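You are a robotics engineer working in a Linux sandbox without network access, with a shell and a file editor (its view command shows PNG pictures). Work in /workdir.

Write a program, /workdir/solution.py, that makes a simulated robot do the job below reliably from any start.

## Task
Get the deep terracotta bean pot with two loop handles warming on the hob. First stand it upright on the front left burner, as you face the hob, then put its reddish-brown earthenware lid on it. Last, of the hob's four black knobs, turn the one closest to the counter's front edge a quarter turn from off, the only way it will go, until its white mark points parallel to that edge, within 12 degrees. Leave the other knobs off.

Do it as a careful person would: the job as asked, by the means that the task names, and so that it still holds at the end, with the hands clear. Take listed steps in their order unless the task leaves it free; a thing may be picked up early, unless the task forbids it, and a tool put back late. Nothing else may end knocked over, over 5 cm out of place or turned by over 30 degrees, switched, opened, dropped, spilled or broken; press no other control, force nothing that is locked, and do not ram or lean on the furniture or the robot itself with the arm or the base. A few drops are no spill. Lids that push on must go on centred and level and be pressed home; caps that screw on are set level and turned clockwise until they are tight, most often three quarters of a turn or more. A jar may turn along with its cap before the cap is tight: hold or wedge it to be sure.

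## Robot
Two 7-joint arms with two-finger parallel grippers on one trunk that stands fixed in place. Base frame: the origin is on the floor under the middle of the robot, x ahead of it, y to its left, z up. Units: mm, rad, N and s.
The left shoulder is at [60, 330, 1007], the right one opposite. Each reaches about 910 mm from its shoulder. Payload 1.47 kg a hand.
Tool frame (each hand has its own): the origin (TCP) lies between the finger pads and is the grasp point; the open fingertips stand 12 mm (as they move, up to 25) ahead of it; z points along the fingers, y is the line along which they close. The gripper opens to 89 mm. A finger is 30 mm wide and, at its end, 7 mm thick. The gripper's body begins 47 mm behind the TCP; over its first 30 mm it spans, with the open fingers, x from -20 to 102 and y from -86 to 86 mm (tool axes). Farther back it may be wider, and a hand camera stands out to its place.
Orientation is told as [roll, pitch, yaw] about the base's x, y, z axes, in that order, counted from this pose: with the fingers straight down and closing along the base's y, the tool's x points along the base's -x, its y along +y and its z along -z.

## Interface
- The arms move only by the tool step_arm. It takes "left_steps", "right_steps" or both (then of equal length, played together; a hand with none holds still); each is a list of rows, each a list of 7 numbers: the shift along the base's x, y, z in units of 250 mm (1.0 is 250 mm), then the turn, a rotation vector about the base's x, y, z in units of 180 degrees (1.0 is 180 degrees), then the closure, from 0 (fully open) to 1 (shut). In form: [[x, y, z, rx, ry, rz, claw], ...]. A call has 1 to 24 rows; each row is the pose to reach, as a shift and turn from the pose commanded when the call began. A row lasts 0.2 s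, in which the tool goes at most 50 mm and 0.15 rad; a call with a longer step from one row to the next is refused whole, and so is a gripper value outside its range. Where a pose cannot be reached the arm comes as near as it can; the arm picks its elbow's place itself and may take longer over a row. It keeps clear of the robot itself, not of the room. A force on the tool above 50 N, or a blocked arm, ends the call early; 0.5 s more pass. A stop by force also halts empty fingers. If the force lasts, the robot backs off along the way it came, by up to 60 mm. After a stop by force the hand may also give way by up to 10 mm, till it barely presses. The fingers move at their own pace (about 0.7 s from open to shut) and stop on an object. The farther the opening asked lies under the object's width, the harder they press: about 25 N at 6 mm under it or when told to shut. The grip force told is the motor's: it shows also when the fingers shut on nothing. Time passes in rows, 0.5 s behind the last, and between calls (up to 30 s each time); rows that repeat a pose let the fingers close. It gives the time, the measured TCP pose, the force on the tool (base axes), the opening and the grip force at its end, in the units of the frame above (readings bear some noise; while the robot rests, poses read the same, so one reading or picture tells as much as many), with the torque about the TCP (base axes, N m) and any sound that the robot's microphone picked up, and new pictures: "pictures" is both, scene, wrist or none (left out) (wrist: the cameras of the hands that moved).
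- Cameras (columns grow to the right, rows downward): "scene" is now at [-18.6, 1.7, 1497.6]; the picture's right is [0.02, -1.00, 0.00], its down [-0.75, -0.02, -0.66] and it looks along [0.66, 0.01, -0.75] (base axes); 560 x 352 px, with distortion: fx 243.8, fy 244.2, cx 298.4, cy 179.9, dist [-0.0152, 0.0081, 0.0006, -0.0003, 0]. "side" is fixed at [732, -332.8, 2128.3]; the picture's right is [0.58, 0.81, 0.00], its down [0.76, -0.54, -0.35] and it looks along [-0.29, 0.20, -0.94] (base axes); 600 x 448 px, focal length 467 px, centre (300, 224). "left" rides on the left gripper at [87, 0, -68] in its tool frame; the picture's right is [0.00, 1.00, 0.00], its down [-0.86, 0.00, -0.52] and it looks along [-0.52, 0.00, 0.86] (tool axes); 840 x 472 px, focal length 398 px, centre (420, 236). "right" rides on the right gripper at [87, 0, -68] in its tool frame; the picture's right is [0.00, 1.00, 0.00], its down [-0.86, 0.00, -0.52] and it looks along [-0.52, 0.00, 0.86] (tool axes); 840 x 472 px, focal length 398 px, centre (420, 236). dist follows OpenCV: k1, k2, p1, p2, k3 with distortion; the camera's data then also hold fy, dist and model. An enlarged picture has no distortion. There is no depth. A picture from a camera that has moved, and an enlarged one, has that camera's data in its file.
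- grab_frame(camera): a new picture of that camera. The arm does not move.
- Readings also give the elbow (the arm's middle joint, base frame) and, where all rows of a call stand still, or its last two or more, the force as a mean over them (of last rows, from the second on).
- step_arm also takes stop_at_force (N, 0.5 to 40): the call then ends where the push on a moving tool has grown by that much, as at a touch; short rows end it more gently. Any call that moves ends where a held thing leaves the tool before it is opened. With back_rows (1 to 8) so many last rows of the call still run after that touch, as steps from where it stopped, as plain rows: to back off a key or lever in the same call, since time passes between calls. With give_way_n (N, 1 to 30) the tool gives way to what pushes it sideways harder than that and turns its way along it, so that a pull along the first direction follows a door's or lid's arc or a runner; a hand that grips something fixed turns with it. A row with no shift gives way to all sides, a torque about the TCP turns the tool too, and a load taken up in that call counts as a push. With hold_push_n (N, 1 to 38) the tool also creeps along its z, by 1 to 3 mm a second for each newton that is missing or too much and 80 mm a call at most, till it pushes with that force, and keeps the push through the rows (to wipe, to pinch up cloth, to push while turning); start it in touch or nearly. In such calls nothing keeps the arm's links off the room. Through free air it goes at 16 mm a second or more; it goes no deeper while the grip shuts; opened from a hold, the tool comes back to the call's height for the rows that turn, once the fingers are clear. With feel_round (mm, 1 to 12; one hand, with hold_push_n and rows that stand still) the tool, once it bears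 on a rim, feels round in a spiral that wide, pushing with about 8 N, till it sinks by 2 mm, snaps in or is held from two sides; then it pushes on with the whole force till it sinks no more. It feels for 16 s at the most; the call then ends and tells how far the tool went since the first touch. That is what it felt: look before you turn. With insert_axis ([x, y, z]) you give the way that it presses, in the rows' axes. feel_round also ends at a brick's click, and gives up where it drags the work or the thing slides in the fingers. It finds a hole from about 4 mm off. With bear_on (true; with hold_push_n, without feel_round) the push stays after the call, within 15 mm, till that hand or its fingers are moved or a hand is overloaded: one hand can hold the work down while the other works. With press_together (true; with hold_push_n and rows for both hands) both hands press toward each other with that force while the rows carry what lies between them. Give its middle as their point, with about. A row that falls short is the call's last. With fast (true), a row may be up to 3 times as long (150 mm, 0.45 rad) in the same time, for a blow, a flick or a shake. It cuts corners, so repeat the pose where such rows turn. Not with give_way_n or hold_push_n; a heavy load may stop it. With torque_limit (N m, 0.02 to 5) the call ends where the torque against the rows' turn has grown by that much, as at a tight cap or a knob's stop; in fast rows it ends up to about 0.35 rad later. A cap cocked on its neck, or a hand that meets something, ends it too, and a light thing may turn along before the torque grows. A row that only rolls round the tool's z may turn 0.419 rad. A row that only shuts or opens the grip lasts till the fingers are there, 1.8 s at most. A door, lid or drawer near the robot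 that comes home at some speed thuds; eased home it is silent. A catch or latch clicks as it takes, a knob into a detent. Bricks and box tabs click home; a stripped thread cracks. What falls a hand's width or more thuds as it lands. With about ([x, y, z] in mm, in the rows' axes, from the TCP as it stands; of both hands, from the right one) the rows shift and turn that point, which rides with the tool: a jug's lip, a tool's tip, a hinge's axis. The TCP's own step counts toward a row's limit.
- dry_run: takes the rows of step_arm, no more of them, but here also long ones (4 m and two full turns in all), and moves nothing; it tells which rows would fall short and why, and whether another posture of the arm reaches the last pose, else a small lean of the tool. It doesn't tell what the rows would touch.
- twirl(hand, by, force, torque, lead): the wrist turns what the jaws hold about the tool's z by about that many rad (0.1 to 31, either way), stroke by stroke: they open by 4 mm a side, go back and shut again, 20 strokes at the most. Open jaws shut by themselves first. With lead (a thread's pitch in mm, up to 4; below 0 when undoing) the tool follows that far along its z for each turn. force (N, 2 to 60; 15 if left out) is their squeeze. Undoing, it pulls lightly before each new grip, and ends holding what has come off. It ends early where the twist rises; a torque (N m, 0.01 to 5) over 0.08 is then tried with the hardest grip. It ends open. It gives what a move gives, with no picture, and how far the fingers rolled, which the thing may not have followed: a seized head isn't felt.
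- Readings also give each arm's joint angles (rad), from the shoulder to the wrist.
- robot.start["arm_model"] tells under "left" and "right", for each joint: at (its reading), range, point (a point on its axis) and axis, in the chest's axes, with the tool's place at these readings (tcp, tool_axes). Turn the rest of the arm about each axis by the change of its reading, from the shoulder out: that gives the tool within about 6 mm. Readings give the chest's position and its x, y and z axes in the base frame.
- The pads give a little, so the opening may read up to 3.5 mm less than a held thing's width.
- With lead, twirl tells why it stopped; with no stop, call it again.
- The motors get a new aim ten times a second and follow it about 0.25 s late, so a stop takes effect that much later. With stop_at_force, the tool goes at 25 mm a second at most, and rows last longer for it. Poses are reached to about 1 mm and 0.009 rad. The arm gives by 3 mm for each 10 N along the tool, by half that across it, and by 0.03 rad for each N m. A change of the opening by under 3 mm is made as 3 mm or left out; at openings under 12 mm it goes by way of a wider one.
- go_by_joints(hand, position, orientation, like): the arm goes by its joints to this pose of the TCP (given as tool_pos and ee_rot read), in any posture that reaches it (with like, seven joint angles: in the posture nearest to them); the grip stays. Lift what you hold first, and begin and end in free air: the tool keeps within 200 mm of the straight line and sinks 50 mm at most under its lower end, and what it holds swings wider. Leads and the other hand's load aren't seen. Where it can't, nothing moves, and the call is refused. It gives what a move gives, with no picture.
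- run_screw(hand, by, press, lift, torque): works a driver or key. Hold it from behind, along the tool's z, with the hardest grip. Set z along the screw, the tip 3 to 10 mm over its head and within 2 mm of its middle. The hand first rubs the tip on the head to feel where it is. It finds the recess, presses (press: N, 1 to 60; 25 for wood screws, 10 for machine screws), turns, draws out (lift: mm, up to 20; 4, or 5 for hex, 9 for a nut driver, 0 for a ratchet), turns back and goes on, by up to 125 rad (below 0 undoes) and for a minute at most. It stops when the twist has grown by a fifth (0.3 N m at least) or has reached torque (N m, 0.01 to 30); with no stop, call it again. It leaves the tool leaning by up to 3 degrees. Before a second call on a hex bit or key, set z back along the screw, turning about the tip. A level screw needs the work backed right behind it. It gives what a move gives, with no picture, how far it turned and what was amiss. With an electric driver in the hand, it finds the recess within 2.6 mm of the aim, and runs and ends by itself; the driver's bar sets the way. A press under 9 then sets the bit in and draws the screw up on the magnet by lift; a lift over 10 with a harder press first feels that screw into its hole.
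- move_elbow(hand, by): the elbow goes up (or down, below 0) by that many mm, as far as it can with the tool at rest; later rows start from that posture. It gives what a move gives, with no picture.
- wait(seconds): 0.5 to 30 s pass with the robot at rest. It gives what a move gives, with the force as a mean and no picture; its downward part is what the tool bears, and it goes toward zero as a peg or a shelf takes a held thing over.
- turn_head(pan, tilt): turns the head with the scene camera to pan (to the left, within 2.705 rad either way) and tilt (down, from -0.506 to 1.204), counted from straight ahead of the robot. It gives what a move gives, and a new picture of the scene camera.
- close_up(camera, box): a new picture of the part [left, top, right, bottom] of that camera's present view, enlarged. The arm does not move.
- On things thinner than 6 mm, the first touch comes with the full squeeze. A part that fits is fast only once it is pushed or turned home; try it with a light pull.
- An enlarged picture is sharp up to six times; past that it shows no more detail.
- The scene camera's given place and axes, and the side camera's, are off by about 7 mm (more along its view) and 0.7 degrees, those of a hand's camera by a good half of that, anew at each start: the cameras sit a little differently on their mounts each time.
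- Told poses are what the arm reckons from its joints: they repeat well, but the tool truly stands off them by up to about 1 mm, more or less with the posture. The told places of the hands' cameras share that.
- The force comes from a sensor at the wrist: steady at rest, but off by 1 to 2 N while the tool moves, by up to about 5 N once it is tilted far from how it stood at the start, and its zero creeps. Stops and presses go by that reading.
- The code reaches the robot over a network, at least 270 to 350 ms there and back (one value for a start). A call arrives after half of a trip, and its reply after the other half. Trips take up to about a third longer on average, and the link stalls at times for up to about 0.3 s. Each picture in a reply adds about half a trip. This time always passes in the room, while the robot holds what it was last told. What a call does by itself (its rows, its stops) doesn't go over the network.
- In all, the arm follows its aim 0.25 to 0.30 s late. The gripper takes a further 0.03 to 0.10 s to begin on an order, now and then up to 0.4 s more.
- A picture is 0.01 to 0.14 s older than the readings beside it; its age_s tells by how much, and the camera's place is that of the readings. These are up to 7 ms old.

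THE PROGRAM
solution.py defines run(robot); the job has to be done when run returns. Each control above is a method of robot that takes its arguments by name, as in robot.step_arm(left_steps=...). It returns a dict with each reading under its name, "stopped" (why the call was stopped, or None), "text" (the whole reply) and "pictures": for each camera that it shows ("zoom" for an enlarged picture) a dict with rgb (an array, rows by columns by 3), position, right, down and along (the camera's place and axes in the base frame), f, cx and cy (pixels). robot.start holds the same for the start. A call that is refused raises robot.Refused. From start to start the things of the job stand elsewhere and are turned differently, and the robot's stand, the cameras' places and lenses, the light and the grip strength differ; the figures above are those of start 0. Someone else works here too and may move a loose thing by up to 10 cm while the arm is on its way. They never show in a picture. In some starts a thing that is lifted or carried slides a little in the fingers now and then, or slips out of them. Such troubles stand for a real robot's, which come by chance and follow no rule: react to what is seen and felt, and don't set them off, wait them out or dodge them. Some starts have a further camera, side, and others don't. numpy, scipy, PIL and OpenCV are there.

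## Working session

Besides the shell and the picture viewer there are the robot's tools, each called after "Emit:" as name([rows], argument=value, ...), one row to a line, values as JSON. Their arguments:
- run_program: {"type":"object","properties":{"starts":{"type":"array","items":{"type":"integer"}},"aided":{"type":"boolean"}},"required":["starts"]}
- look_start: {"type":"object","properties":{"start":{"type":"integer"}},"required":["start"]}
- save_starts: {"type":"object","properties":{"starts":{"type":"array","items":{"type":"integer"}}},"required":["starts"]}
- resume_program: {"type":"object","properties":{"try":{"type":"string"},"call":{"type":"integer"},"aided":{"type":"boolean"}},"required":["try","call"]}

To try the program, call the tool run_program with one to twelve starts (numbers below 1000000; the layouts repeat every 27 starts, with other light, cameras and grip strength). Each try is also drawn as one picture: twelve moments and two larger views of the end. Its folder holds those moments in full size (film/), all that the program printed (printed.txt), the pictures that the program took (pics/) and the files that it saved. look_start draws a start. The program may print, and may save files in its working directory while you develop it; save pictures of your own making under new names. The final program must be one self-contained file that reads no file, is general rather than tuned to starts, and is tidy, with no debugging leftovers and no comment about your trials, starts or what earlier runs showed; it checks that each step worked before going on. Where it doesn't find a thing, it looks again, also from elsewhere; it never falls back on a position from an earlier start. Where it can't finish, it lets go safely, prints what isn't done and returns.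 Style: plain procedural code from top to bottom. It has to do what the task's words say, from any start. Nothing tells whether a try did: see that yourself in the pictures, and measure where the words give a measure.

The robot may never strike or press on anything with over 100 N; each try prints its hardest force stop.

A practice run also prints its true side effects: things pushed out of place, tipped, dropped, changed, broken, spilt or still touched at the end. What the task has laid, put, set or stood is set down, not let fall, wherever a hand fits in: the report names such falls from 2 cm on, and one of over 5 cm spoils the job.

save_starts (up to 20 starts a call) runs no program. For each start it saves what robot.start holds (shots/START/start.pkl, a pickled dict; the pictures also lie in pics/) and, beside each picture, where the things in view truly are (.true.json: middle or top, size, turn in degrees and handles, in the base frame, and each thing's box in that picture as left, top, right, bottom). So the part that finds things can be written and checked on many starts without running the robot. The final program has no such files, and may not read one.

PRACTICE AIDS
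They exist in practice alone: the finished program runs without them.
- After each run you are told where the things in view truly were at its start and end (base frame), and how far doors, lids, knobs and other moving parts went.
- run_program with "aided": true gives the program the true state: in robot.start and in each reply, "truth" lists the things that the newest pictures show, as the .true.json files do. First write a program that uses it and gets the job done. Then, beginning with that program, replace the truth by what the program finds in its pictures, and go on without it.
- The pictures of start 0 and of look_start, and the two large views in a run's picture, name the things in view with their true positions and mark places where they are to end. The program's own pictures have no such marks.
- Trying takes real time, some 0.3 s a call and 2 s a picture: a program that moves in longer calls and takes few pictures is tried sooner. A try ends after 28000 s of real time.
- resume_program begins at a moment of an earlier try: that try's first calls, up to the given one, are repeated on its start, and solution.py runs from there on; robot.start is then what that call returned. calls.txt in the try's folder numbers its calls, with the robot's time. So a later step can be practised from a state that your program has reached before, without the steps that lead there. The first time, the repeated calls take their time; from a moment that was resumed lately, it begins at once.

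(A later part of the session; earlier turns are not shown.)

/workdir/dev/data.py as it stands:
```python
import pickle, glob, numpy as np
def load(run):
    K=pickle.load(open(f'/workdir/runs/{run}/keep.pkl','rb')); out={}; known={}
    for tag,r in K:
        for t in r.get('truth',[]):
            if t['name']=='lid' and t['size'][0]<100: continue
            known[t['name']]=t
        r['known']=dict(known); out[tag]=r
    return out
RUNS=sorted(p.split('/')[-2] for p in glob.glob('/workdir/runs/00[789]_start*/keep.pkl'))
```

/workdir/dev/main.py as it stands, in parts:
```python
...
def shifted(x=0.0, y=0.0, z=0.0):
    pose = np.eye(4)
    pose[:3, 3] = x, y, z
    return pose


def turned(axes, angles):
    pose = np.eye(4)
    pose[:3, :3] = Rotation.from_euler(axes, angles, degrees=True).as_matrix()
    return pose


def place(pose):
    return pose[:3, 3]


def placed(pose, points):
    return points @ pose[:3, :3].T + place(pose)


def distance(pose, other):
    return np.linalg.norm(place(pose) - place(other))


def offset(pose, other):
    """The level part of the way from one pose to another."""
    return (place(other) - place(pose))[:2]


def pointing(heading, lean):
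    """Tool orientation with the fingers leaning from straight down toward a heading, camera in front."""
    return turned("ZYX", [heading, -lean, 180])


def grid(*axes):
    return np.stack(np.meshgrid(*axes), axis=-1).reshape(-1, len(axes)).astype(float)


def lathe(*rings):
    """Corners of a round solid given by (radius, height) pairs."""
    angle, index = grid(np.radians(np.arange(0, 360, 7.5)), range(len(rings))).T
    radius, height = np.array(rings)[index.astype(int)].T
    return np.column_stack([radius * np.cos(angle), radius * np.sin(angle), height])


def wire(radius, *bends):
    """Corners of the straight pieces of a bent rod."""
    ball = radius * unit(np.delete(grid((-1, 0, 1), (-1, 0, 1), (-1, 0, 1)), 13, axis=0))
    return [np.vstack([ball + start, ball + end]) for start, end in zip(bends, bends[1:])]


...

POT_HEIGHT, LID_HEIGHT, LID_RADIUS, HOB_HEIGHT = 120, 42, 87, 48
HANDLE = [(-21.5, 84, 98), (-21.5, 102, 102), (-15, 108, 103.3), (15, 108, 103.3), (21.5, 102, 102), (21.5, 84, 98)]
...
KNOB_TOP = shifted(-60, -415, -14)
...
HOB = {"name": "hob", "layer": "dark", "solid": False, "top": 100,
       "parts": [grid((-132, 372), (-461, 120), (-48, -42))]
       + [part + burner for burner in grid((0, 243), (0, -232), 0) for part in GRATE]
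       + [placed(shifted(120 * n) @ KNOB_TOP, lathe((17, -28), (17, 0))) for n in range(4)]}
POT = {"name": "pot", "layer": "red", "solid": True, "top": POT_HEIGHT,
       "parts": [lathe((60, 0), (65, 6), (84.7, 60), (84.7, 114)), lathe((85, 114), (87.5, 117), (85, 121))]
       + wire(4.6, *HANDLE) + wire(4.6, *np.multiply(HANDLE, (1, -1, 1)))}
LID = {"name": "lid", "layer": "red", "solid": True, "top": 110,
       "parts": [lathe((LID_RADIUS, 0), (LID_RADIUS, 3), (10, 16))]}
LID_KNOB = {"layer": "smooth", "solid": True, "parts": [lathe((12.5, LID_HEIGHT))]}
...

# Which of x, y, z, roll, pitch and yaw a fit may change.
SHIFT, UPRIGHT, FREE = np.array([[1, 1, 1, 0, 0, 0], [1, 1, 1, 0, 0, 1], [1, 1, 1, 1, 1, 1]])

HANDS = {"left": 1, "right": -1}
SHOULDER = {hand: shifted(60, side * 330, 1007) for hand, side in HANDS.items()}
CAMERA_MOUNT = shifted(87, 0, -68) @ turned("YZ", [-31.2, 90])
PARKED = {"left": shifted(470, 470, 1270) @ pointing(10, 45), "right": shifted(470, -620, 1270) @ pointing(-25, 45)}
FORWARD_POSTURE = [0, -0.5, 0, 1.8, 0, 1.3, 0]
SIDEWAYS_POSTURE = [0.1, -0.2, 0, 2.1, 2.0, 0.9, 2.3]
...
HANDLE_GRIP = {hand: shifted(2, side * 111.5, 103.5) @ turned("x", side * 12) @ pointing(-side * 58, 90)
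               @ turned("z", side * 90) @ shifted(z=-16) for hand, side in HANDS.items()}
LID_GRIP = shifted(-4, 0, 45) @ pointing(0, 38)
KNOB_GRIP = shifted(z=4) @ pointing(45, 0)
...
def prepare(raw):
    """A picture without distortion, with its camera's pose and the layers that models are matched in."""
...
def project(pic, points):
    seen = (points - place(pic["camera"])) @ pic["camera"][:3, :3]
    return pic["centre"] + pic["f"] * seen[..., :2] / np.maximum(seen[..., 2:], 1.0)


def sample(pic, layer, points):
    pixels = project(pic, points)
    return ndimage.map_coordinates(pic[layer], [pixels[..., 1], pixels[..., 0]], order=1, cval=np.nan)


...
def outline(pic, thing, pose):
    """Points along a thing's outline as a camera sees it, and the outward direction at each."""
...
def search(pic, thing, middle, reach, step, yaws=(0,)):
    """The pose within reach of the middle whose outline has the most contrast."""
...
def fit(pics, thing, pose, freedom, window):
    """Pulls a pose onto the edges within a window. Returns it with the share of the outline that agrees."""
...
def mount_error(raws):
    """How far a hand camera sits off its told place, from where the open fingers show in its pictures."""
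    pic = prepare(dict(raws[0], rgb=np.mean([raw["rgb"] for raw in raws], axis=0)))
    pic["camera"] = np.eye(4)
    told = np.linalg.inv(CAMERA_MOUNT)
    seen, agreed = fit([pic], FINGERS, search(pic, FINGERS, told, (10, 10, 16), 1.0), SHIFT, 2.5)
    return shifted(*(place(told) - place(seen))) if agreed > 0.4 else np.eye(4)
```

```bash
cd /workdir; cat > dev/t3.py <<'E'
import sys,time,json; sys.path.insert(0,'dev')
from main import *
from data import *
np.set_printoptions(precision=1,suppress=True,linewidth=200)
yaw=lambda p: np.degrees(np.arctan2(p[1,0],p[0,0]))
rng=np.random.default_rng(0)
CAL=pickle.load(open('dev/cal.pkl','rb'))
def get(D,run,tag,h):
    p=prepare(D[tag]['pictures'][h]); p['camera']=p['camera']@shifted(*CAL[run,h]); return p
def true(D,tag,n):
    t=D[tag]['known'][n]
    return shifted(*t['top']) if 'top' in t else shifted(*(np.array(t['centre'])-[0,0,t['size'][2]/2]))
def locate(pic,thing,g,fr):
    g=search(pic,thing,g,(48,48,40),4)
    return fit([pic],thing,g,fr,6)
for run in RUNS:
    D=load(run); print(run)
    for tag,h,n,th,fr in (('look','left','hob front left ring',HOB,UPRIGHT),('look','right','bean pot',POT,UPRIGHT),('potlook','left','bean pot',POT,UPRIGHT),('done','left','bean pot',POT,UPRIGHT),('lidfar','left','lid',LID,SHIFT),('knobfar','right','hob front left ring',HOB,UPRIGHT)):
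        if tag not in D: continue
        T=true(D,tag,n); t0=time.time(); pic=get(D,run,tag,h)
        p,s=locate(pic,th,shifted(*rng.uniform(-25,25,3))@T@turned('z',1),fr)
        x=''
        if tag in('done','potlook','lidfar'):
            b=p@shifted(z=120 if th is POT else 0)
            k=search(pic,LID_KNOB,b,(40,40,0),2); 
            br=[np.exp(-np.nanmedian(sample(pic,'dark',placed(b,lathe(*r)))))-25 for r in (((25,10),(40,10),(55,5)),((83,1),))]
            x=f'knob {place(k)-place(b)} bright {br[0]:.0f}/{br[1]:.0f}'
        if tag=='knobfar': x=f'knob err {place(p@KNOB_TOP)-place(T@KNOB_TOP)}'
        print('  ',tag,h,place(p)-place(T),f'{yaw(p):.1f} {s:.2f} t{time.time()-t0:.1f}',x)
    s=''
    for tag in ('lidmid','lidnear','lidat','lidlift','lidup','over'):
        if tag not in D: continue
        T=true(D,tag,'lid'); p,a=fit([get(D,run,tag,'left')],LID,shifted(4,-4,3)@T,SHIFT,12); s+=f'{tag} {place(p)-place(T)} {a:.2f} '
    print('  ',s)
E
python dev/t3.py
```

```text
007_start0
   look left [ 1.6 -0.2  7.1] -0.2 0.52 t0.9 
   look right [-0.9  1.8  2. ] 0.0 0.96 t0.4 
   potlook left [-0.3  0.7  3.3] -0.4 0.99 t0.5 knob [-40.  40.   0.] bright 8/49
   lidfar left [-1.3  0.1  1.4] 1.0 1.00 t0.3 knob [0. 0. 0.] bright 70/72
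   lidmid [-0.2  0.3  0.8] 0.81 lidnear [-12.7  22.3   0.6] 0.87 lidat [0.5 1.6 0.6] 0.94 
007_start1
   look left [ 0.6 -3.2  5.1] 0.1 0.54 t0.5 
   look right [-1.9  0.6  0.5] 0.0 0.95 t0.3 
   potlook left [-1.3  0.1 -1.2] -0.0 0.99 t0.3 knob [ -8. -18.   0.] bright 7/44
   done left [-0.8 -0.   2. ] -0.1 0.93 t0.4 knob [0. 2. 0.] bright 46/47
   lidfar left [-0.5 -1.7 -1. ] 1.0 1.00 t0.3 knob [0. 2. 0.] bright 67/68
   knobfar right [-2.  -0.5 -0.5] 0.1 0.79 t0.7 knob err [-1.5 -0.6 -0.5]
   lidmid [-0.2 -0.9 -1.3] 0.83 lidnear [ 0.  -0.6 -1.4] 0.81 lidat [ 0.3 -0.2 -1.5] 0.92 lidlift [ 0.2 -0.5 -1.3] 0.98 lidup [-0.  -0.8 -2.5] 0.96 over [ 0.9 -1.1 -1.7] 0.88 
007_start16
   look left [-0.4  0.1  3.5] -0.5 0.55 t0.7 
   look right [-1.5  0.8  1. ] -0.3 0.95 t0.4 
   potlook left [-0.8  1.2  0.4] -0.3 0.94 t0.5 knob [ 24. -12.   0.] bright 8/61
   done left [-0.9  0.5  5.5] -0.3 0.91 t0.5 knob [-2.  0.  0.] bright 63/63
   lidfar left [-1.   1.2  0.1] 1.0 1.00 t0.2 knob [0. 0. 0.] bright 80/83
   knobfar right [ 1.2 -1.1  1.3] -0.4 0.69 t0.4 knob err [-1.5 -0.7  1.3]
   lidmid [-0.4  0.5 -0.3] 0.84 lidnear [-0.5  0.7 -0.5] 0.85 lidat [-0.   0.6 -0.8] 0.96 lidlift [-0.4  1.1 -0.9] 1.00 lidup [ 0.4  0.9 -1. ] 1.00 over [-1.8 -2.4 -1. ] 0.93 
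007_start2
   look left [ 1.4 -2.1  5.7] -0.0 0.57 t0.5 
   look right [-0.6  0.7  1.6] -0.1 0.91 t0.2 
   potlook left [ 0.4 -0.   1. ] -0.1 0.97 t0.3 knob [-10.  12.   0.] bright 10/57
   lidfar left [0.7 0.2 0.9] 1.0 1.00 t0.1 knob [0. 0. 0.] bright 67/69
   lidmid [0.7 0.2 0.4] 0.82 lidnear [1.  0.4 0.7] 0.81 lidat [ 0.7  0.4 -0.3] 0.93 lidlift [ 1.  -0.1 -0.8] 1.00 lidup [1.2 0.2 0.5] 0.80 
007_start23
   look left [ 4.1 -4.2  8.7] -0.3 0.54 t0.5 
   look right [-0.2  0.4 -2.2] -0.3 0.95 t0.2 
   potlook left [ 1.3 -1.3  1.2] -0.1 1.00 t0.3 knob [ 32. -34.   0.] bright 9/65
   done left [ 1.8 -1.   5.4] -0.3 0.92 t0.3 knob [-2.  2.  0.] bright 62/63
   lidfar left [ 2.6 -2.3  1.3] 1.0 1.00 t0.1 knob [0. 2. 0.] bright 92/92
   knobfar right [ 1.8 -1.  -4.7] -0.4 0.71 t0.4 knob err [-1.2 -0.6 -4.7]
   lidmid [ 2.  -1.2  0.7] 0.82 lidnear [ 0.9 -1.3 -0. ] 0.87 lidat [ 1.3 -0.3 -0.3] 0.98 lidlift [ 1.7 -0.9  0.1] 1.00 lidup [ 1.3  0.2 -1.1] 1.00 over [ 1.4 -1.4 -0.6] 0.96 
007_start9
   look left [ 2.8 -1.1  5.7] 0.4 0.51 t0.5 
   look right [-0.6  0.   1. ] -0.2 0.95 t0.2 
   potlook left [ 0.8 -0.3 -0.1] 0.5 0.95 t0.3 knob [28. -4.  0.] bright 10/57
   done left [0.5 1.1 4.4] 0.5 0.90 t0.2 knob [-2.  0.  0.] bright 60/59
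   lidfar left [0.2 1.  0.4] 1.0 1.00 t0.1 knob [0. 0. 0.] bright 82/85
   knobfar right [ 2.2 -1.4  0.2] -0.4 0.71 t0.4 knob err [-1.  -1.   0.2]
   lidmid [ 0.5 -0.1 -0.1] 0.82 lidnear [ 0.9 -1.1  0.3] 0.84 lidat [ 0.9 -1.  -0.1] 0.97 lidlift [ 1.  -0.7 -0.8] 1.00 lidup [ 0.8 -0.3 -0.9] 0.98 over [ 1.3 -0.9 -0.2] 0.95 
```

```bash
cd /workdir; cat > dev/t4.py <<'E'
import sys,time,json; sys.path.insert(0,'dev')
from main import *
from data import *
CAL=pickle.load(open('dev/cal.pkl','rb'))
def get(D,run,tag,h):
    p=prepare(D[tag]['pictures'][h]); p['camera']=p['camera']@shifted(*CAL[run,h]); return p
run='007_start9'; D=load(run)
T=shifted(*D['look']['known']['hob front left ring']['top']); pic=get(D,run,'look','left')
P,N=outline(pic,HOB,T); uv=project(pic,P)+.5
im=cv2.resize(np.clip(D['look']['pictures']['left']['rgb']*1.5,0,255).astype(np.uint8)[...,::-1],None,fx=2.5,fy=2.5,interpolation=cv2.INTER_CUBIC)
for u,v in uv[::2]: cv2.circle(im,(int(u*2.5),int(v*2.5)),1,(0,255,0),-1)
cv2.imwrite('view/m.png',im[:,400:1900])
E
python dev/t4.py
```

```text
(no output)
```

View /workdir/view/m.png

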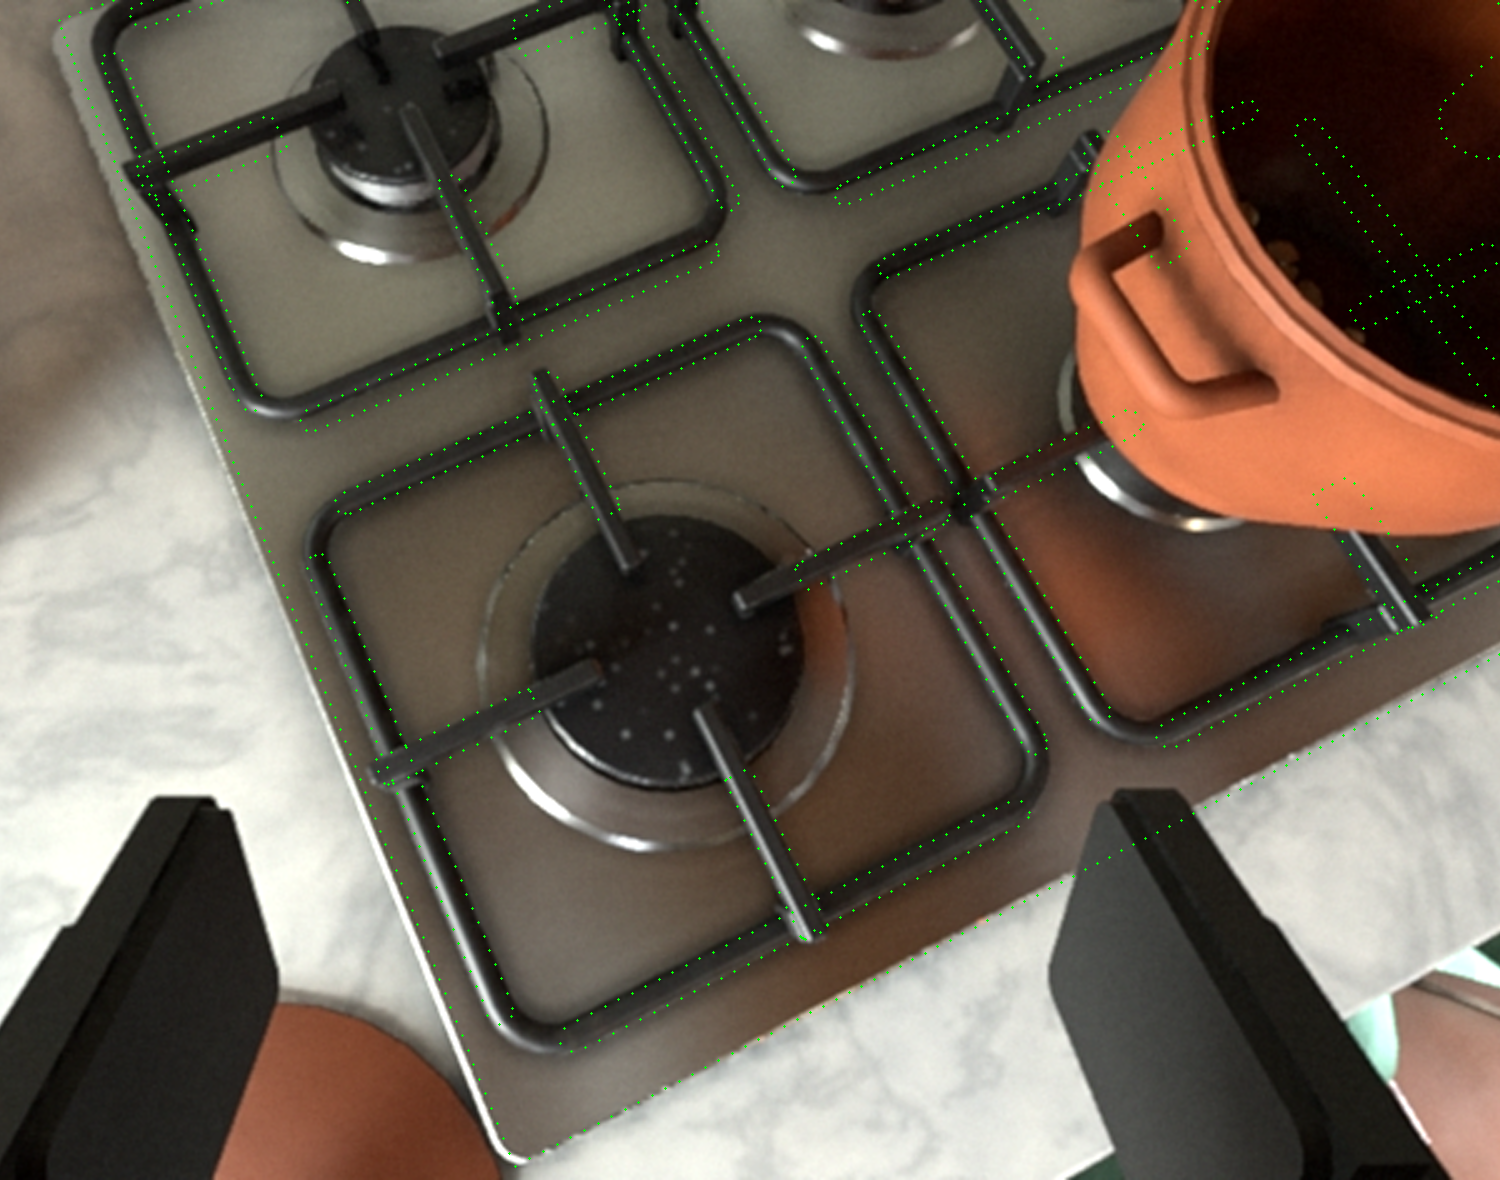

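```bash
cd /workdir; cat > dev/t5.py <<'E'
import sys,time,json; sys.path.insert(0,'dev')
from main import *
from data import *
np.set_printoptions(precision=1,suppress=True,linewidth=200)
CAL=pickle.load(open('dev/cal.pkl','rb'))
def get(D,run,tag,h):
    p=prepare(D[tag]['pictures'][h]); p['camera']=p['camera']@shifted(*CAL[run,h]); return p
V=[]
for run in RUNS:
    D=load(run); T=shifted(*D['look']['known']['hob front left ring']['top'])
    for tag,h in (('look','left'),('look','right'),('parkL','left'),('parkR','right'),('potlook','left'),('knobfar','right')):
        if tag in D: V.append((tag,h,get(D,run,tag,h),T))
def model(v):
    a,b,fz,r=v['a'],v['b'],v['fz'],v['r']
    G=(wire(r,(-85,b,fz),(85,b,fz))+wire(r,(-85,-b,fz),(85,-b,fz))+wire(r,(a,-85,fz),(a,85,fz))+wire(r,(-a,-85,fz),(-a,85,fz))
      +[grid((-v['w'],v['w']),(s*50,s*v['e']),(v['az'],0)) for s in(-1,1)]+[grid((s*50,s*v['e']),(-v['w'],v['w']),(v['az'],0)) for s in(-1,1)])
    return dict(HOB,parts=[grid((v['x0'],v['x1']),(v['y0'],v['y1']),(-48,v['pz']))]+[p+c for c in grid((0,v['bx']),(0,v['by']),0) for p in G]+[placed(shifted(120*n)@KNOB_TOP,lathe((v['kr'],v['kz']),(v['kr'],0))) for n in range(4)])
def score(v):
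    M=model(v); s=0
    for tag,h,pic,T in V:
        P,N=outline(pic,M,T); g=1.5*np.linalg.norm(P-place(pic['camera']),axis=1,keepdims=True)/pic['f']
        s+=np.nanmean(np.clip(sample(pic,'dark',P-g*N)-sample(pic,'dark',P+g*N),-.5,.5))
    return s/len(V)
v=dict(bx=250,by=-232,a=103,b=103,fz=-31,r=4.3,w=4,e=104,az=-10,x0=-132,x1=382,y0=-461,y1=120,pz=-42,kr=17,kz=-28); best=score(v); print(best)
for st in (2,1,.5):
    for k in v:
        for sg in (1,-1):
            n=0
            while n<4:
                u=dict(v); u[k]+=sg*st; s=score(u)
                if s>best: v,best=u,s; n+=1
                else: break
    print(best,v)
E
time python dev/t5.py
```

```text
0.117304824
0.14227636 {'bx': 250, 'by': -234, 'a': 103, 'b': 103, 'fz': -31, 'r': 4.3, 'w': 2, 'e': 106, 'az': -12, 'x0': -132, 'x1': 374, 'y0': -457, 'y1': 116, 'pz': -40, 'kr': 15, 'kz': -32}
0.14569126 {'bx': 250, 'by': -234, 'a': 102, 'b': 102, 'fz': -30, 'r': 4.3, 'w': 2, 'e': 106, 'az': -12, 'x0': -132, 'x1': 372, 'y0': -456, 'y1': 116, 'pz': -40, 'kr': 15, 'kz': -33}
0.14916597 {'bx': 248.5, 'by': -234.5, 'a': 102, 'b': 102, 'fz': -30, 'r': 4.8, 'w': 2, 'e': 106.5, 'az': -12, 'x0': -132, 'x1': 372, 'y0': -456, 'y1': 116, 'pz': -40, 'kr': 15.5, 'kz': -33}
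real	0m28.056s
user	0m27.918s
sys	0m0.328s
```

```bash
cd /workdir; cat >> dev/t5.py <<'E'
E
python - <<'E'
s=open('/workdir/dev/t5.py').read()
s=s[:s.index("v=dict(bx")]
s+='''
for v in ({'bx': 248.5, 'by': -234.5, 'a': 102, 'b': 102, 'fz': -30, 'r': 4.8, 'w': 2, 'e': 106.5, 'az': -12, 'x0': -132, 'x1': 372, 'y0': -456, 'y1': 116, 'pz': -40, 'kr': 15.5, 'kz': -33},
          dict(bx=249,by=-233,a=102,b=102,fz=-30,r=4.5,w=3,e=106,az=-12,x0=-132,x1=378,y0=-458,y1=118,pz=-41,kr=16.5,kz=-28),
          dict(bx=250,by=-232,a=102,b=102,fz=-30,r=4.5,w=3,e=106,az=-12,x0=-132,x1=378,y0=-459,y1=119,pz=-41,kr=16.5,kz=-28)):
    M=model(v); E={}
    for tag,h,pic,T in V:
        p,s=fit([pic],M,shifted(2,-2,2)@T,UPRIGHT,6); K=KNOB_TOP if tag in('knobfar','parkR') else np.eye(4)
        E.setdefault((tag,h),[]).append([*(place(p@K)-place(T@K)),s*10])
    for k,e in E.items(): print(k,np.mean(e,0),np.std(e,0))
    print()
'''
open('/workdir/dev/t6.py','w').write(s)
E
python dev/t6.py
```

```text
('look', 'left') [ 0.  -0.8 -0.5  6.1] [1.3 1.7 1.5 0.1]
('look', 'right') [ 0.3  0.4 -0.8  5.7] [1.4 1.1 1.5 0.1]
('parkL', 'left') [-1.2  2.1 -0.4  8.2] [3.  2.1 3.1 0.4]
('parkR', 'right') [ 0.5 -0.3  0.2  6.7] [1.2 1.1 1.9 0.6]
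('potlook', 'left') [ 0.6  0.4 -0.4  5.1] [1.2 1.5 1.6 0.3]
('knobfar', 'right') [-0.9 -0.4 -1.7  6.2] [0.8 0.1 3.9 0.5]

('look', 'left') [-0.1 -0.6 -0.3  6.3] [1.3 1.5 1.5 0.1]
('look', 'right') [ 0.4  1.2 -2.4  5.7] [1.3 0.7 1.6 0.1]
('parkL', 'left') [-0.7 -0.9 -2.   8.2] [2.9 4.4 4.9 0.4]
('parkR', 'right') [ 0.7  0.1 -2.8  6.6] [1.2 1.3 2.  0.6]
('potlook', 'left') [ 0.4  0.3 -0.2  5.3] [1.3 1.6 1.8 0.2]
('knobfar', 'right') [-0.5 -2.8  0.7  6.5] [0.7 0.2 0.8 0.4]

('look', 'left') [-0.3 -0.5 -1.2  6.3] [1.3 1.2 1.4 0.1]
('look', 'right') [ 0.3  0.4 -2.3  5.7] [1.4 0.6 1.7 0.1]
('parkL', 'left') [-0.3 -2.7 -3.4  8.4] [2.8 4.9 5.2 0.5]
('parkR', 'right') [ 1.3  0.4 -4.1  6.7] [0.9 1.3 2.3 0.6]
('potlook', 'left') [ 0.1 -0.1 -0.1  5.3] [1.3 1.5 1.8 0.2]
('knobfar', 'right') [-1.2 -2.5 -1.6  7.2] [0.4 0.4 3.1 0.6]
```

```bash
cd /workdir; python - <<'E'
s=open('dev/main.py').read()
a=s.index('POT_HEIGHT, LID_HEIGHT'); b=s.index('# Which of x, y, z')
s=s[:a]+'''POT_HEIGHT = 120
HANDLE = [(-21.5, 84, 98), (-21.5, 102, 102), (-15, 108, 103.3), (15, 108, 103.3), (21.5, 102, 102), (21.5, 84, 98)]
GRATE_SIDE = wire(4.8, (102, -85, -30), (102, 85, -30)) + [grid((50, 106), (-2, 2), (-12, 0))]
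GRATE = [placed(turned("z", angle), part) for angle in (0, 90, 180, 270) for part in GRATE_SIDE]
FRONT_KNOB = shifted(-60, -415, -14)
KNOB_WIDTH = 35

# A model is a list of convex parts that stand out from their background in one layer of a picture.
# The hob's origin is the top of its front left burner; the pot's and the lid's is the middle of the foot.
# "hover" is how high over it a hand looks from, "width" how thick it is where it is gripped.
HOB = {"name": "hob", "layer": "dark", "solid": False, "hover": 230,
       "parts": [grid((-132, 372), (-456, 116), (-48, -40))]
       + [part + burner for burner in grid((0, 249), (0, -234), 0) for part in GRATE]
       + [placed(shifted(120 * n) @ FRONT_KNOB, lathe((15.5, -32), (15.5, 0))) for n in range(4)]}
POT = {"name": "pot", "layer": "red", "solid": True, "hover": 240, "width": 10,
       "parts": [lathe((60, 0), (65, 6), (84.7, 60), (84.7, 114)), lathe((85, 114), (87.5, 117), (85, 121))]
       + wire(4.6, *HANDLE) + wire(4.6, *np.multiply(HANDLE, (1, -1, 1)))}
LID = {"name": "lid", "layer": "red", "solid": True, "hover": 240, "width": 31,
       "parts": [lathe((87, 0), (87, 3), (10, 16))]}
LID_KNOB = {"layer": "smooth", "solid": True, "parts": [lathe((12.5, 42))]}
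FINGERS = {"layer": "dark", "solid": True,
           "parts": [grid((-15, 15), (side * 44.3, side * 51.5), (-15, 12)) for side in (-1, 1)]}

'''+s[b:]
s=s.replace('SHIFT, UPRIGHT, FREE = np.array([[1, 1, 1, 0, 0, 0], [1, 1, 1, 0, 0, 1], [1, 1, 1, 1, 1, 1]])','SHIFT, UPRIGHT = np.array([[1, 1, 1, 0, 0, 0], [1, 1, 1, 0, 0, 1]])')
s=s.replace('HANDS = {"left": 1, "right": -1}','HANDS = {"right": -1, "left": 1}\nFINGERS_DOWN = turned("y", 180)\nCLEAR_HEIGHT = 1215\nSTAND_OFF = 120')
s+='''

def mark_angle(pic, knob):
    """Which way a knob's white mark points, counterclockwise from the knob's x; None if no mark shows."""
    spots = grid(np.arange(-15, 15.1, 0.5), np.arange(-15, 15.1, 0.5), 0).reshape(61, 61, 3)
    radius = np.linalg.norm(spots, axis=2)
    light = -sample(pic, "dark", placed(knob, spots))
    black, white = np.median(light[radius < 12]), np.max(light[radius < 12])
    if not white - black > 0.4:
        return None
    patches, _ = ndimage.label((light > (black + white) / 2) & (radius < 15))
    mark = spots[patches == patches[light == white][0]][:, :2]
    _, (length, width), (direction, _) = np.linalg.svd(mark - mark.mean(axis=0), full_matrices=False)
    outward = direction @ mark.mean(axis=0)
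    if length < 1.7 * width or abs(outward) < 6:
        return None
    return np.degrees(np.arctan2(*(outward * direction)[::-1]))


# ---------------------------------------------------------------- moving

def call(rig, control, **arguments):
    """Works one of the robot's controls and keeps the newest readings."""
    reply = getattr(rig["robot"], control)(**arguments)
    rig["now"].update(reply)
    return reply


def tool_pose(rig, hand):
    now = rig["now"]
    return shifted(*now[hand + "_tool_pos"]) @ turned("xyz", np.degrees(now[hand + "_ee_rot"])) @ FINGERS_DOWN


def facing(hand, pose):
    """An upright pose at the same place, with its x pointing away from a hand's shoulder."""
    x, y = offset(SHOULDER[hand], pose)
    return shifted(*place(pose)) @ turned("z", np.degrees(np.arctan2(y, x)))


def move(rig, goals, opening=None, pace=45, **limits):
    """Moves hands straight to their goals, by pace mm a row at most. Tells whether they got there."""
    ways, count = {}, 1
    for hand, goal in goals.items():
        here = tool_pose(rig, hand)
        shift, turn = place(goal) - place(here), Rotation.from_matrix(goal[:3, :3] @ here[:3, :3].T).as_rotvec()
        ways[hand] = np.append(shift / 250, turn / np.pi)
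        count = max(count, 1 + int(max(np.linalg.norm(shift), 320 * np.linalg.norm(turn)) / pace))
        if opening is not None:
            rig["closure"][hand] = 1 - opening / FULL_OPENING
    for done in range(0, count, 24):
        shares = np.arange(1, min(24, count - done) + 1) / count
        rows = {hand + "_steps": [(share * way).tolist() + [rig["closure"][hand]] for share in shares]
                for hand, way in ways.items()}
        if call(rig, "step_arm", **rows, **limits)["stopped"]:
            return False
    return all(distance(tool_pose(rig, hand), goal) < 6 for hand, goal in goals.items())


def set_fingers(rig, hands, opening):
    rig["closure"].update(dict.fromkeys(hands, 1 - opening / FULL_OPENING))
    call(rig, "step_arm", **{hand + "_steps": [[0.0] * 6 + [rig["closure"][hand]]] for hand in hands})


def holding(rig, hand, width):
    return rig["closure"][hand] == 1 and abs(rig["now"][hand + "_gripper_width"] - width) < 5


def swing(rig, hand, goal, posture):
    """Takes an empty hand to a pose by its joints, which changes the arm's posture."""
    orientation = Rotation.from_matrix((goal @ FINGERS_DOWN)[:3, :3]).as_euler("xyz")
    call(rig, "go_by_joints", hand=hand, position=place(goal).tolist(), orientation=orientation.tolist(), like=posture)


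def park(rig):
    """Takes both empty hands up and aside, clear of the things and of the head's view."""
    for hand, parked in PARKED.items():
        here = tool_pose(rig, hand)
        if distance(here, parked) > 10:
            move(rig, {hand: shifted(z=max(0, CLEAR_HEIGHT - place(here)[2])) @ here}, FULL_OPENING)
            swing(rig, hand, parked, FORWARD_POSTURE)


# ---------------------------------------------------------------- finding

def look(rig, hand):
    """A hand camera's picture, corrected for how the camera sits on its mount."""
    raw = call(rig, "grab_frame", camera=hand)["pictures"][hand]
    if rig["now"][hand + "_gripper_width"] > FULL_OPENING - 1:
        rig["finger views"][hand].append(raw)
        rig["mount error"][hand] = mount_error(rig["finger views"][hand])
    pic = prepare(raw)
    return dict(pic, camera=pic["camera"] @ rig["mount error"][hand])


def lookout(rig, camera, direction):
    """A wide picture of the counter, by turning the head or by holding a hand up high."""
    park(rig)
    if camera == "scene":
        return prepare(call(rig, "turn_head", pan=np.radians(direction), tilt=0.68)["pictures"]["scene"])
    move(rig, {camera: shifted(430, HANDS[camera] * 200, 1320) @ pointing(direction, 65)})
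    pic = look(rig, camera)
    park(rig)
    return pic


def find(rig, thing, middle, reach):
    """Spots a thing within reach of the middle and measures it from above with a hand, which stays there.

    Returns the thing's pose, the hand and its picture.
    """
    for camera, direction in LOOKOUTS:
        pic = lookout(rig, camera, direction)
        pose, agreed = fit([pic], thing, search(pic, thing, middle, reach, 9), SHIFT, 10)
        if agreed < 0.45:
            continue
        hand = "left" if place(pose)[1] > LEFT_HAND_LIMIT else "right"
        move(rig, {hand: facing(hand, pose) @ shifted(-90, 0, thing["hover"]) @ pointing(0, 45)})
        pic = look(rig, hand)
        pose = search(pic, thing, search(pic, thing, pose, (50, 50, 40), 5), (10, 10, 10), 3, thing["yaws"])
        pose, agreed = fit([pic], thing, pose, UPRIGHT, 6)
        if agreed > 0.45:
            return pose, hand, pic
    raise RuntimeError(f"the {thing['name']} was not found")


def lid_on_pot(pic, pot):
    """The lid's pose if it covers the pot, whose inside is otherwise far darker than its rim; else None."""
    rim = pot @ shifted(z=POT_HEIGHT)
    inside, edge = (np.nanmedian(sample(pic, "dark", placed(rim, lathe((radius, 0))))) for radius in (35, 83))
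    return search(pic, LID_KNOB, rim, (70, 70, 0), 2) if inside - edge < 0.35 else None


def read_knob(rig, hob):
    """Looks down on the front knob. Returns the pose of its top and the angle of its mark."""
    for x, y, z in ((-40, 0, 130), (-60, -30, 110), (-10, 20, 90)):
        move(rig, {"right": hob @ FRONT_KNOB @ shifted(x, y, z) @ pointing(0, 25)}, FULL_OPENING)
        pic = look(rig, "right")
        seen, agreed = fit([pic], HOB, hob, UPRIGHT, 8)
        angle = mark_angle(pic, seen @ FRONT_KNOB)
        if agreed > 0.35 and angle is not None:
            return seen @ FRONT_KNOB, angle
    raise RuntimeError("the knob's white mark was not found")


# ---------------------------------------------------------------- handling

def grip(rig, thing, pose, grips):
    """Closes in on a thing in stages, following it by sight, and shuts the fingers.

    Returns its pose, or None if it has moved away, a hand met something or the fingers missed.
    """
    for back, slack in ((STAND_OFF, 10), (50, 8), (0, 5)):
        goals = {hand: pose @ at @ shifted(z=-back) for hand, at in grips.items()}
        arrived = move(rig, goals, thing["opening"], stop_at_force=5)
        seen, agreed = fit([look(rig, hand) for hand in grips], thing, pose, SHIFT, 12)
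        if not arrived or agreed < 0.45 or distance(seen, pose) > slack:
            return None
        pose = seen
    set_fingers(rig, grips, 0)
    return pose if all(holding(rig, hand, thing["width"]) for hand in grips) else None


def bring(rig, hands, pose, goal, **options):
    """Moves the hands so that what they hold goes from one pose to another."""
    change = goal @ np.linalg.inv(pose)
    return move(rig, {hand: change @ tool_pose(rig, hand) for hand in hands}, **options)


def carry(rig, thing, pose, hands, route, seat):
    """Carries a held thing along a route and lowers it onto its seat, checking the hold by feel and sight.

    If the way is barred, the thing is put back where it stood.
    """
    start, first = pose, list(hands)[0]
    in_hand = np.linalg.inv(tool_pose(rig, first)) @ pose
    for n, station in enumerate(route):
        arrived = bring(rig, hands, tool_pose(rig, first) @ in_hand, station, pace=thing["pace"])
        if not all(holding(rig, hand, thing["width"]) for hand in hands):
            return
        if not arrived:
            for passed in reversed(route[:n]):
                bring(rig, hands, tool_pose(rig, first) @ in_hand, passed, pace=thing["pace"])
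            seat = start
            break
        seen, agreed = fit([look(rig, hand) for hand in hands], thing, station, SHIFT, 12)
        if agreed > 0.45:
            in_hand = np.linalg.inv(tool_pose(rig, first)) @ seen
    for force in (4, 8):
        pose = tool_pose(rig, first) @ in_hand
        if place(pose)[2] > place(seat)[2] + 2.5:
            bring(rig, hands, pose, shifted(z=-6) @ seat, pace=2, stop_at_force=force)


def let_go(rig, hands, opening):
    """Opens the fingers and draws the hands back the way they point."""
    set_fingers(rig, hands, opening)
    move(rig, {hand: tool_pose(rig, hand) @ shifted(z=-STAND_OFF) for hand in hands}, pace=20)


def stand_pot(rig, hob, pot):
    """Lifts the pot just off the grate by both handles and stands it on the front left burner."""
    move(rig, {hand: shifted(470, place(pot)[1] + side * 290, 1270) @ pointing(0, 45) for hand, side in HANDS.items()})
    for hand, at in HANDLE_GRIP.items():
        swing(rig, hand, shifted(z=110) @ pot @ at @ shifted(z=-STAND_OFF), SIDEWAYS_POSTURE)
    held = grip(rig, POT, pot, HANDLE_GRIP)
    if held is not None:
        seat = shifted(*offset(held, hob)) @ held
        carry(rig, POT, held, HANDS, [shifted(z=13) @ held, shifted(z=13) @ seat, shifted(z=9) @ seat], seat)
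    let_go(rig, HANDS, POT["opening"])


def put_lid(rig, hand, lid, pot):
    """Lifts the lid by its knob, over the height of the pot's rim, and lays it on the pot."""
    held = grip(rig, LID, facing(hand, lid), {hand: LID_GRIP})
    if held is not None:
        seat = facing(hand, pot @ shifted(z=POT_HEIGHT))
        raised = shifted(z=place(seat)[2] + 30 - place(held)[2]) @ held
        carry(rig, LID, held, [hand], [shifted(z=15) @ held, raised, shifted(z=30) @ seat, shifted(z=12) @ seat], seat)
    let_go(rig, [hand], LID["opening"])


def turn_knob(rig, hob):
    """Turns the front knob until its mark is parallel to the counter's edge; the other way if it resists."""
    park(rig)
    target, torque = -90, 0.5
    knob, angle = read_knob(rig, hob)
    for _ in range(5):
        if abs(abs(angle) - 90) < 5:
            break
        if abs(angle) > 15:
            target = np.copysign(90, angle)
        at = knob @ turned("z", angle) @ KNOB_GRIP
        move(rig, {"right": shifted(z=50) @ at}, KNOB_OPENING)
        if move(rig, {"right": at}, stop_at_force=5):
            set_fingers(rig, ["right"], 0)
        if holding(rig, "right", KNOB_WIDTH):
            goal = tool_pose(rig, "right") @ turned("z", angle - target)
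            if not move(rig, {"right": goal}, pace=22, torque_limit=torque):
                target, torque = -target, 1.2 * torque
        let_go(rig, ["right"], KNOB_OPENING)
        knob, angle = read_knob(rig, hob)
    if abs(abs(angle) - 90) > 9:
        raise RuntimeError(f"the knob stays at {abs(angle):.0f} degrees from off")


# ---------------------------------------------------------------- the job

def run(robot):
    rig = {"robot": robot, "now": dict(robot.start), "closure": dict.fromkeys(HANDS, 0.0),
           "finger views": {hand: [robot.start["pictures"][hand]] for hand in HANDS},
           "mount error": dict.fromkeys(HANDS, np.eye(4))}
    steps = ["stand the pot on the front left burner", "put the lid on the pot", "turn the front knob"]
    done, knob_turned, trouble = 0, False, "too many attempts failed"
    try:
        park(rig)
        for hand in HANDS:
            look(rig, hand)
        hob, _, _ = find(rig, HOB, shifted(680, 0, 980), (220, 300, 110))

        # Each round looks at the pot afresh and does the first step that does not hold yet.
        for _ in range(12):
            pot, hand, pic = find(rig, POT, hob @ shifted(100, -150), (260, 400, 20))
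            lid = lid_on_pot(pic, pot)
            if np.linalg.norm(offset(pot, hob)) > 10:
                done = 0
                stand_pot(rig, hob, pot)
            elif lid is None or np.linalg.norm(offset(lid, pot)) > 7:
                done = 1
                if lid is None:
                    lid, hand, _ = find(rig, LID, hob @ shifted(50, 0, -20), (320, 700, 40))
                put_lid(rig, hand, lid, pot)
            elif not knob_turned:
                done = 2
                turn_knob(rig, hob)
                knob_turned = True
            else:
                done = 3
                break
    except (RuntimeError, robot.Refused) as error:
        trouble = str(error)
    if done < len(steps):
        print(f"Not done: {'; '.join(steps[done:])} ({trouble}).")
    try:
        park(rig)
    except robot.Refused as error:
        print(f"The hands are empty but not parked ({error}).")
'''
s=s.replace('KNOB_WIDTH = 35','KNOB_WIDTH, KNOB_OPENING = 35, 66')
s=s.replace('"hover": 230,','"hover": 230, "yaws": range(-9, 10),')
s=s.replace('"hover": 240, "width": 10,','"hover": 240, "yaws": range(-90, 90, 4),\n       "width": 10, "opening": 40, "pace": 15,')
s=s.replace('"hover": 240, "width": 31,','"hover": 240, "yaws": [0],\n       "width": 31, "opening": 54, "pace": 25,')
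s=s.replace('STAND_OFF = 120','STAND_OFF = 120\nFULL_OPENING = 89\nLEFT_HAND_LIMIT = -120\nLOOKOUTS = [("scene", 0), ("scene", 30), ("scene", -30), ("left", 20), ("left", -30), ("right", 0)]')
open('dev/main.py','w').write(s)
E
cat > dev/wrap.py <<'E'


# ---- practice wrapper
import time as _t
_LOG=open('log.txt','w'); _K={}; _EV=[]
np.set_printoptions(precision=1,suppress=True,linewidth=200)
def _w(*a): print(*a,file=_LOG,flush=True)
_call,_fit,_run,_mark,_lop=call,fit,run,mark_angle,lid_on_pot
_N=[0]
def call(rig,control,**a):
    r=_call(rig,control,**a); _N[0]+=1; n=rig['now']
    for t in r.get('truth',[]) or []:
        if t['name']=='lid' and t['size'][0]<100: continue
        if t['name'] in('lid','bean pot','hob front left ring','hob front left knob'): _K[t['name']]=t
    hs=[h for h in HANDS if h+'_steps' in a or a.get('hand')==h]
    s=' '.join(f"{h[0]} {n[h+'_tool_pos']} F{n[h+'_contact_force']} w{n[h+'_gripper_width']}"+(f" q{n[h+'_joint angles']}" if control=='go_by_joints' else '') for h in hs)
    if control in('grab_frame','turn_head'): s=' '.join(f"{k} {_K[k]['centre']} y{_K[k]['yaw']} t{_K[k]['tilt']}" for k in('bean pot','lid') if k in _K)
    short='short' in r['text']
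    _w(_N[0],f"t={n['time_s']:.0f}",control,a.get('camera',''),s,r.get('stopped') or '',r.get('heard') or '',r['text'][:300] if short else '')
    if r.get('stopped') or short or r.get('heard'): _EV.append(f"#{_N[0]} {str(r.get('stopped') or '')[:45]} {r.get('heard') or ''} {'SHORT' if short else ''}")
    return r
def fit(pics,thing,pose,freedom,window):
    p,s=_fit(pics,thing,pose,freedom,window)
    if thing is FINGERS: _w('    fingers',place(p)-place(np.linalg.inv(CAMERA_MOUNT)),round(s,2)); return p,s
    k={'hob':'hob front left ring','pot':'bean pot','lid':'lid'}[thing['name']]; e=''
    if k in _K:
        t=_K[k]; e=place(p)-(np.array(t['top']) if 'top' in t else np.array(t['centre'])-[0,0,t['size'][2]/2])
    _w('    fit',thing['name'],place(p),f'yaw {np.degrees(np.arctan2(p[1,0],p[0,0])):.1f} sup {s:.2f} moved {distance(p,pose):.1f} err',e)
    return p,s
def mark_angle(pic,knob):
    a=_mark(pic,knob); _w('    mark',a,place(knob),_K.get('hob front left knob',{}).get('now')); _EV.append(f'mark {a if a is None else round(a,1)}'); return a
def lid_on_pot(pic,pot):
    l=_lop(pic,pot); _w('    lid_on',None if l is None else offset(pot,l)); return l
def _named(name):
    f=globals()[name]
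    def g(*a,**k):
        _w('==',name); _EV.append(name); return f(*a,**k)
    globals()[name]=g
for _n in('stand_pot','put_lid','turn_knob'): _named(_n)
def run(robot):
    t0=_t.time(); _run(robot); print(' | '.join(_EV),f'calls {_N[0]} real {_t.time()-t0:.0f}s')
E
cat > dev/mk.sh <<'E'
#!/bin/bash
cd /workdir; cat dev/main.py "$@" > solution.py; python -c "import solution"
E
dev/mk.sh dev/wrap.py
cat > dev/t7.py <<'E'
import sys,time,json; sys.path.insert(0,'dev')
from main import *
from data import *
np.set_printoptions(precision=1,suppress=True,linewidth=200)
CAL=pickle.load(open('dev/cal.pkl','rb'))
def get(D,run,tag,h):
    p=prepare(D[tag]['pictures'][h]); p['camera']=p['camera']@shifted(*CAL[run,h]); return p
for run in RUNS:
    D=load(run); T=shifted(*D['look']['known']['hob front left ring']['top'])
    for tag in('knobfar','knobend'):
        if tag in D:
            pic=get(D,run,tag,'right'); p,s=fit([pic],HOB,shifted(2,-2,2)@T,UPRIGHT,8)
            print(run,tag,place(p@FRONT_KNOB)-place(T@FRONT_KNOB),round(s,2),mark_angle(pic,p@FRONT_KNOB),mark_angle(pic,shifted(2,2)@p@FRONT_KNOB),mark_angle(pic,shifted(-2,-2)@p@FRONT_KNOB))
    for tag,h,th,n in(('look','left',HOB,'hob front left ring'),('look','right',POT,'bean pot')):
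        t=D[tag]['known'][n]; G=T if th is HOB else shifted(*t['centre'])@shifted(z=-60); pic=get(D,run,tag,h); t0=time.time()
        pose = search(pic, th, search(pic, th, shifted(22,-17,13)@G, (50, 50, 40), 5), (10, 10, 10), 3, th["yaws"])
        p,s=fit([pic],th,pose,UPRIGHT,6); print('  ',th['name'],place(p)-place(G),np.degrees(np.arctan2(p[1,0],p[0,0])).round(1),round(s,2),round(time.time()-t0,1))
E
python dev/t7.py
```

```text
   hob [-0.7  0.5 -0.1] -0.1 0.61 0.9
   pot [-0.9  1.9  2. ] 0.0 0.96 0.9
007_start1 knobfar [-0.2 -1.1  1.4] 0.68 -0.4103332609820143 -0.3418470058701093 -2.285120723566151
007_start1 knobend [-0.3 -0.1  1. ] 0.65 -90.0 -90.0 -90.0
   hob [-1.3 -2.5 -2.3] 0.3 0.63 0.7
   pot [-1.9  0.6  0.5] 0.0 0.96 0.9
007_start16 knobfar [-0.8  0.2  2.1] 0.58 0.8595860865546073 0.294130302751275 0.7668134905362455
007_start16 knobend [-1.  -1.8  0.7] 0.58 -89.50095284613984 -89.36281307316527 -89.50095284613984
   hob [-1.6  1.  -2.6] -0.4 0.61 0.8
   pot [-1.5  0.8  1. ] -0.3 0.95 1.3
   hob [ 0.2 -0.9  0.6] 0.0 0.63 0.9
   pot [-0.6  0.7  1.6] -0.1 0.91 1.6
007_start23 knobfar [-0.5 -0.4 -4.5] 0.64 0.0 -0.3110179648555583 -0.8121953056832371
007_start23 knobend [-0.3  0.  -2.5] 0.65 -91.43834328883904 -92.57262745107636 -90.46506362112132
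   hob [ 2.2 -3.5  1.4] -0.1 0.61 0.9
   pot [-0.2  0.4 -2.2] -0.3 0.96 1.3
007_start9 knobfar [ 0.  -0.3  1.4] 0.64 -0.2784633745686826 -0.2065563123434913 -0.48608626007644373
007_start9 knobend [ 0.4 -0.4  0.9] 0.65 -88.28694686180023 -88.36545638360776 -89.57138235043254
   hob [ 0.6 -0.8 -1.9] 0.6 0.61 1.2
   pot [-0.6  0.   1. ] -0.2 0.95 1.5
```

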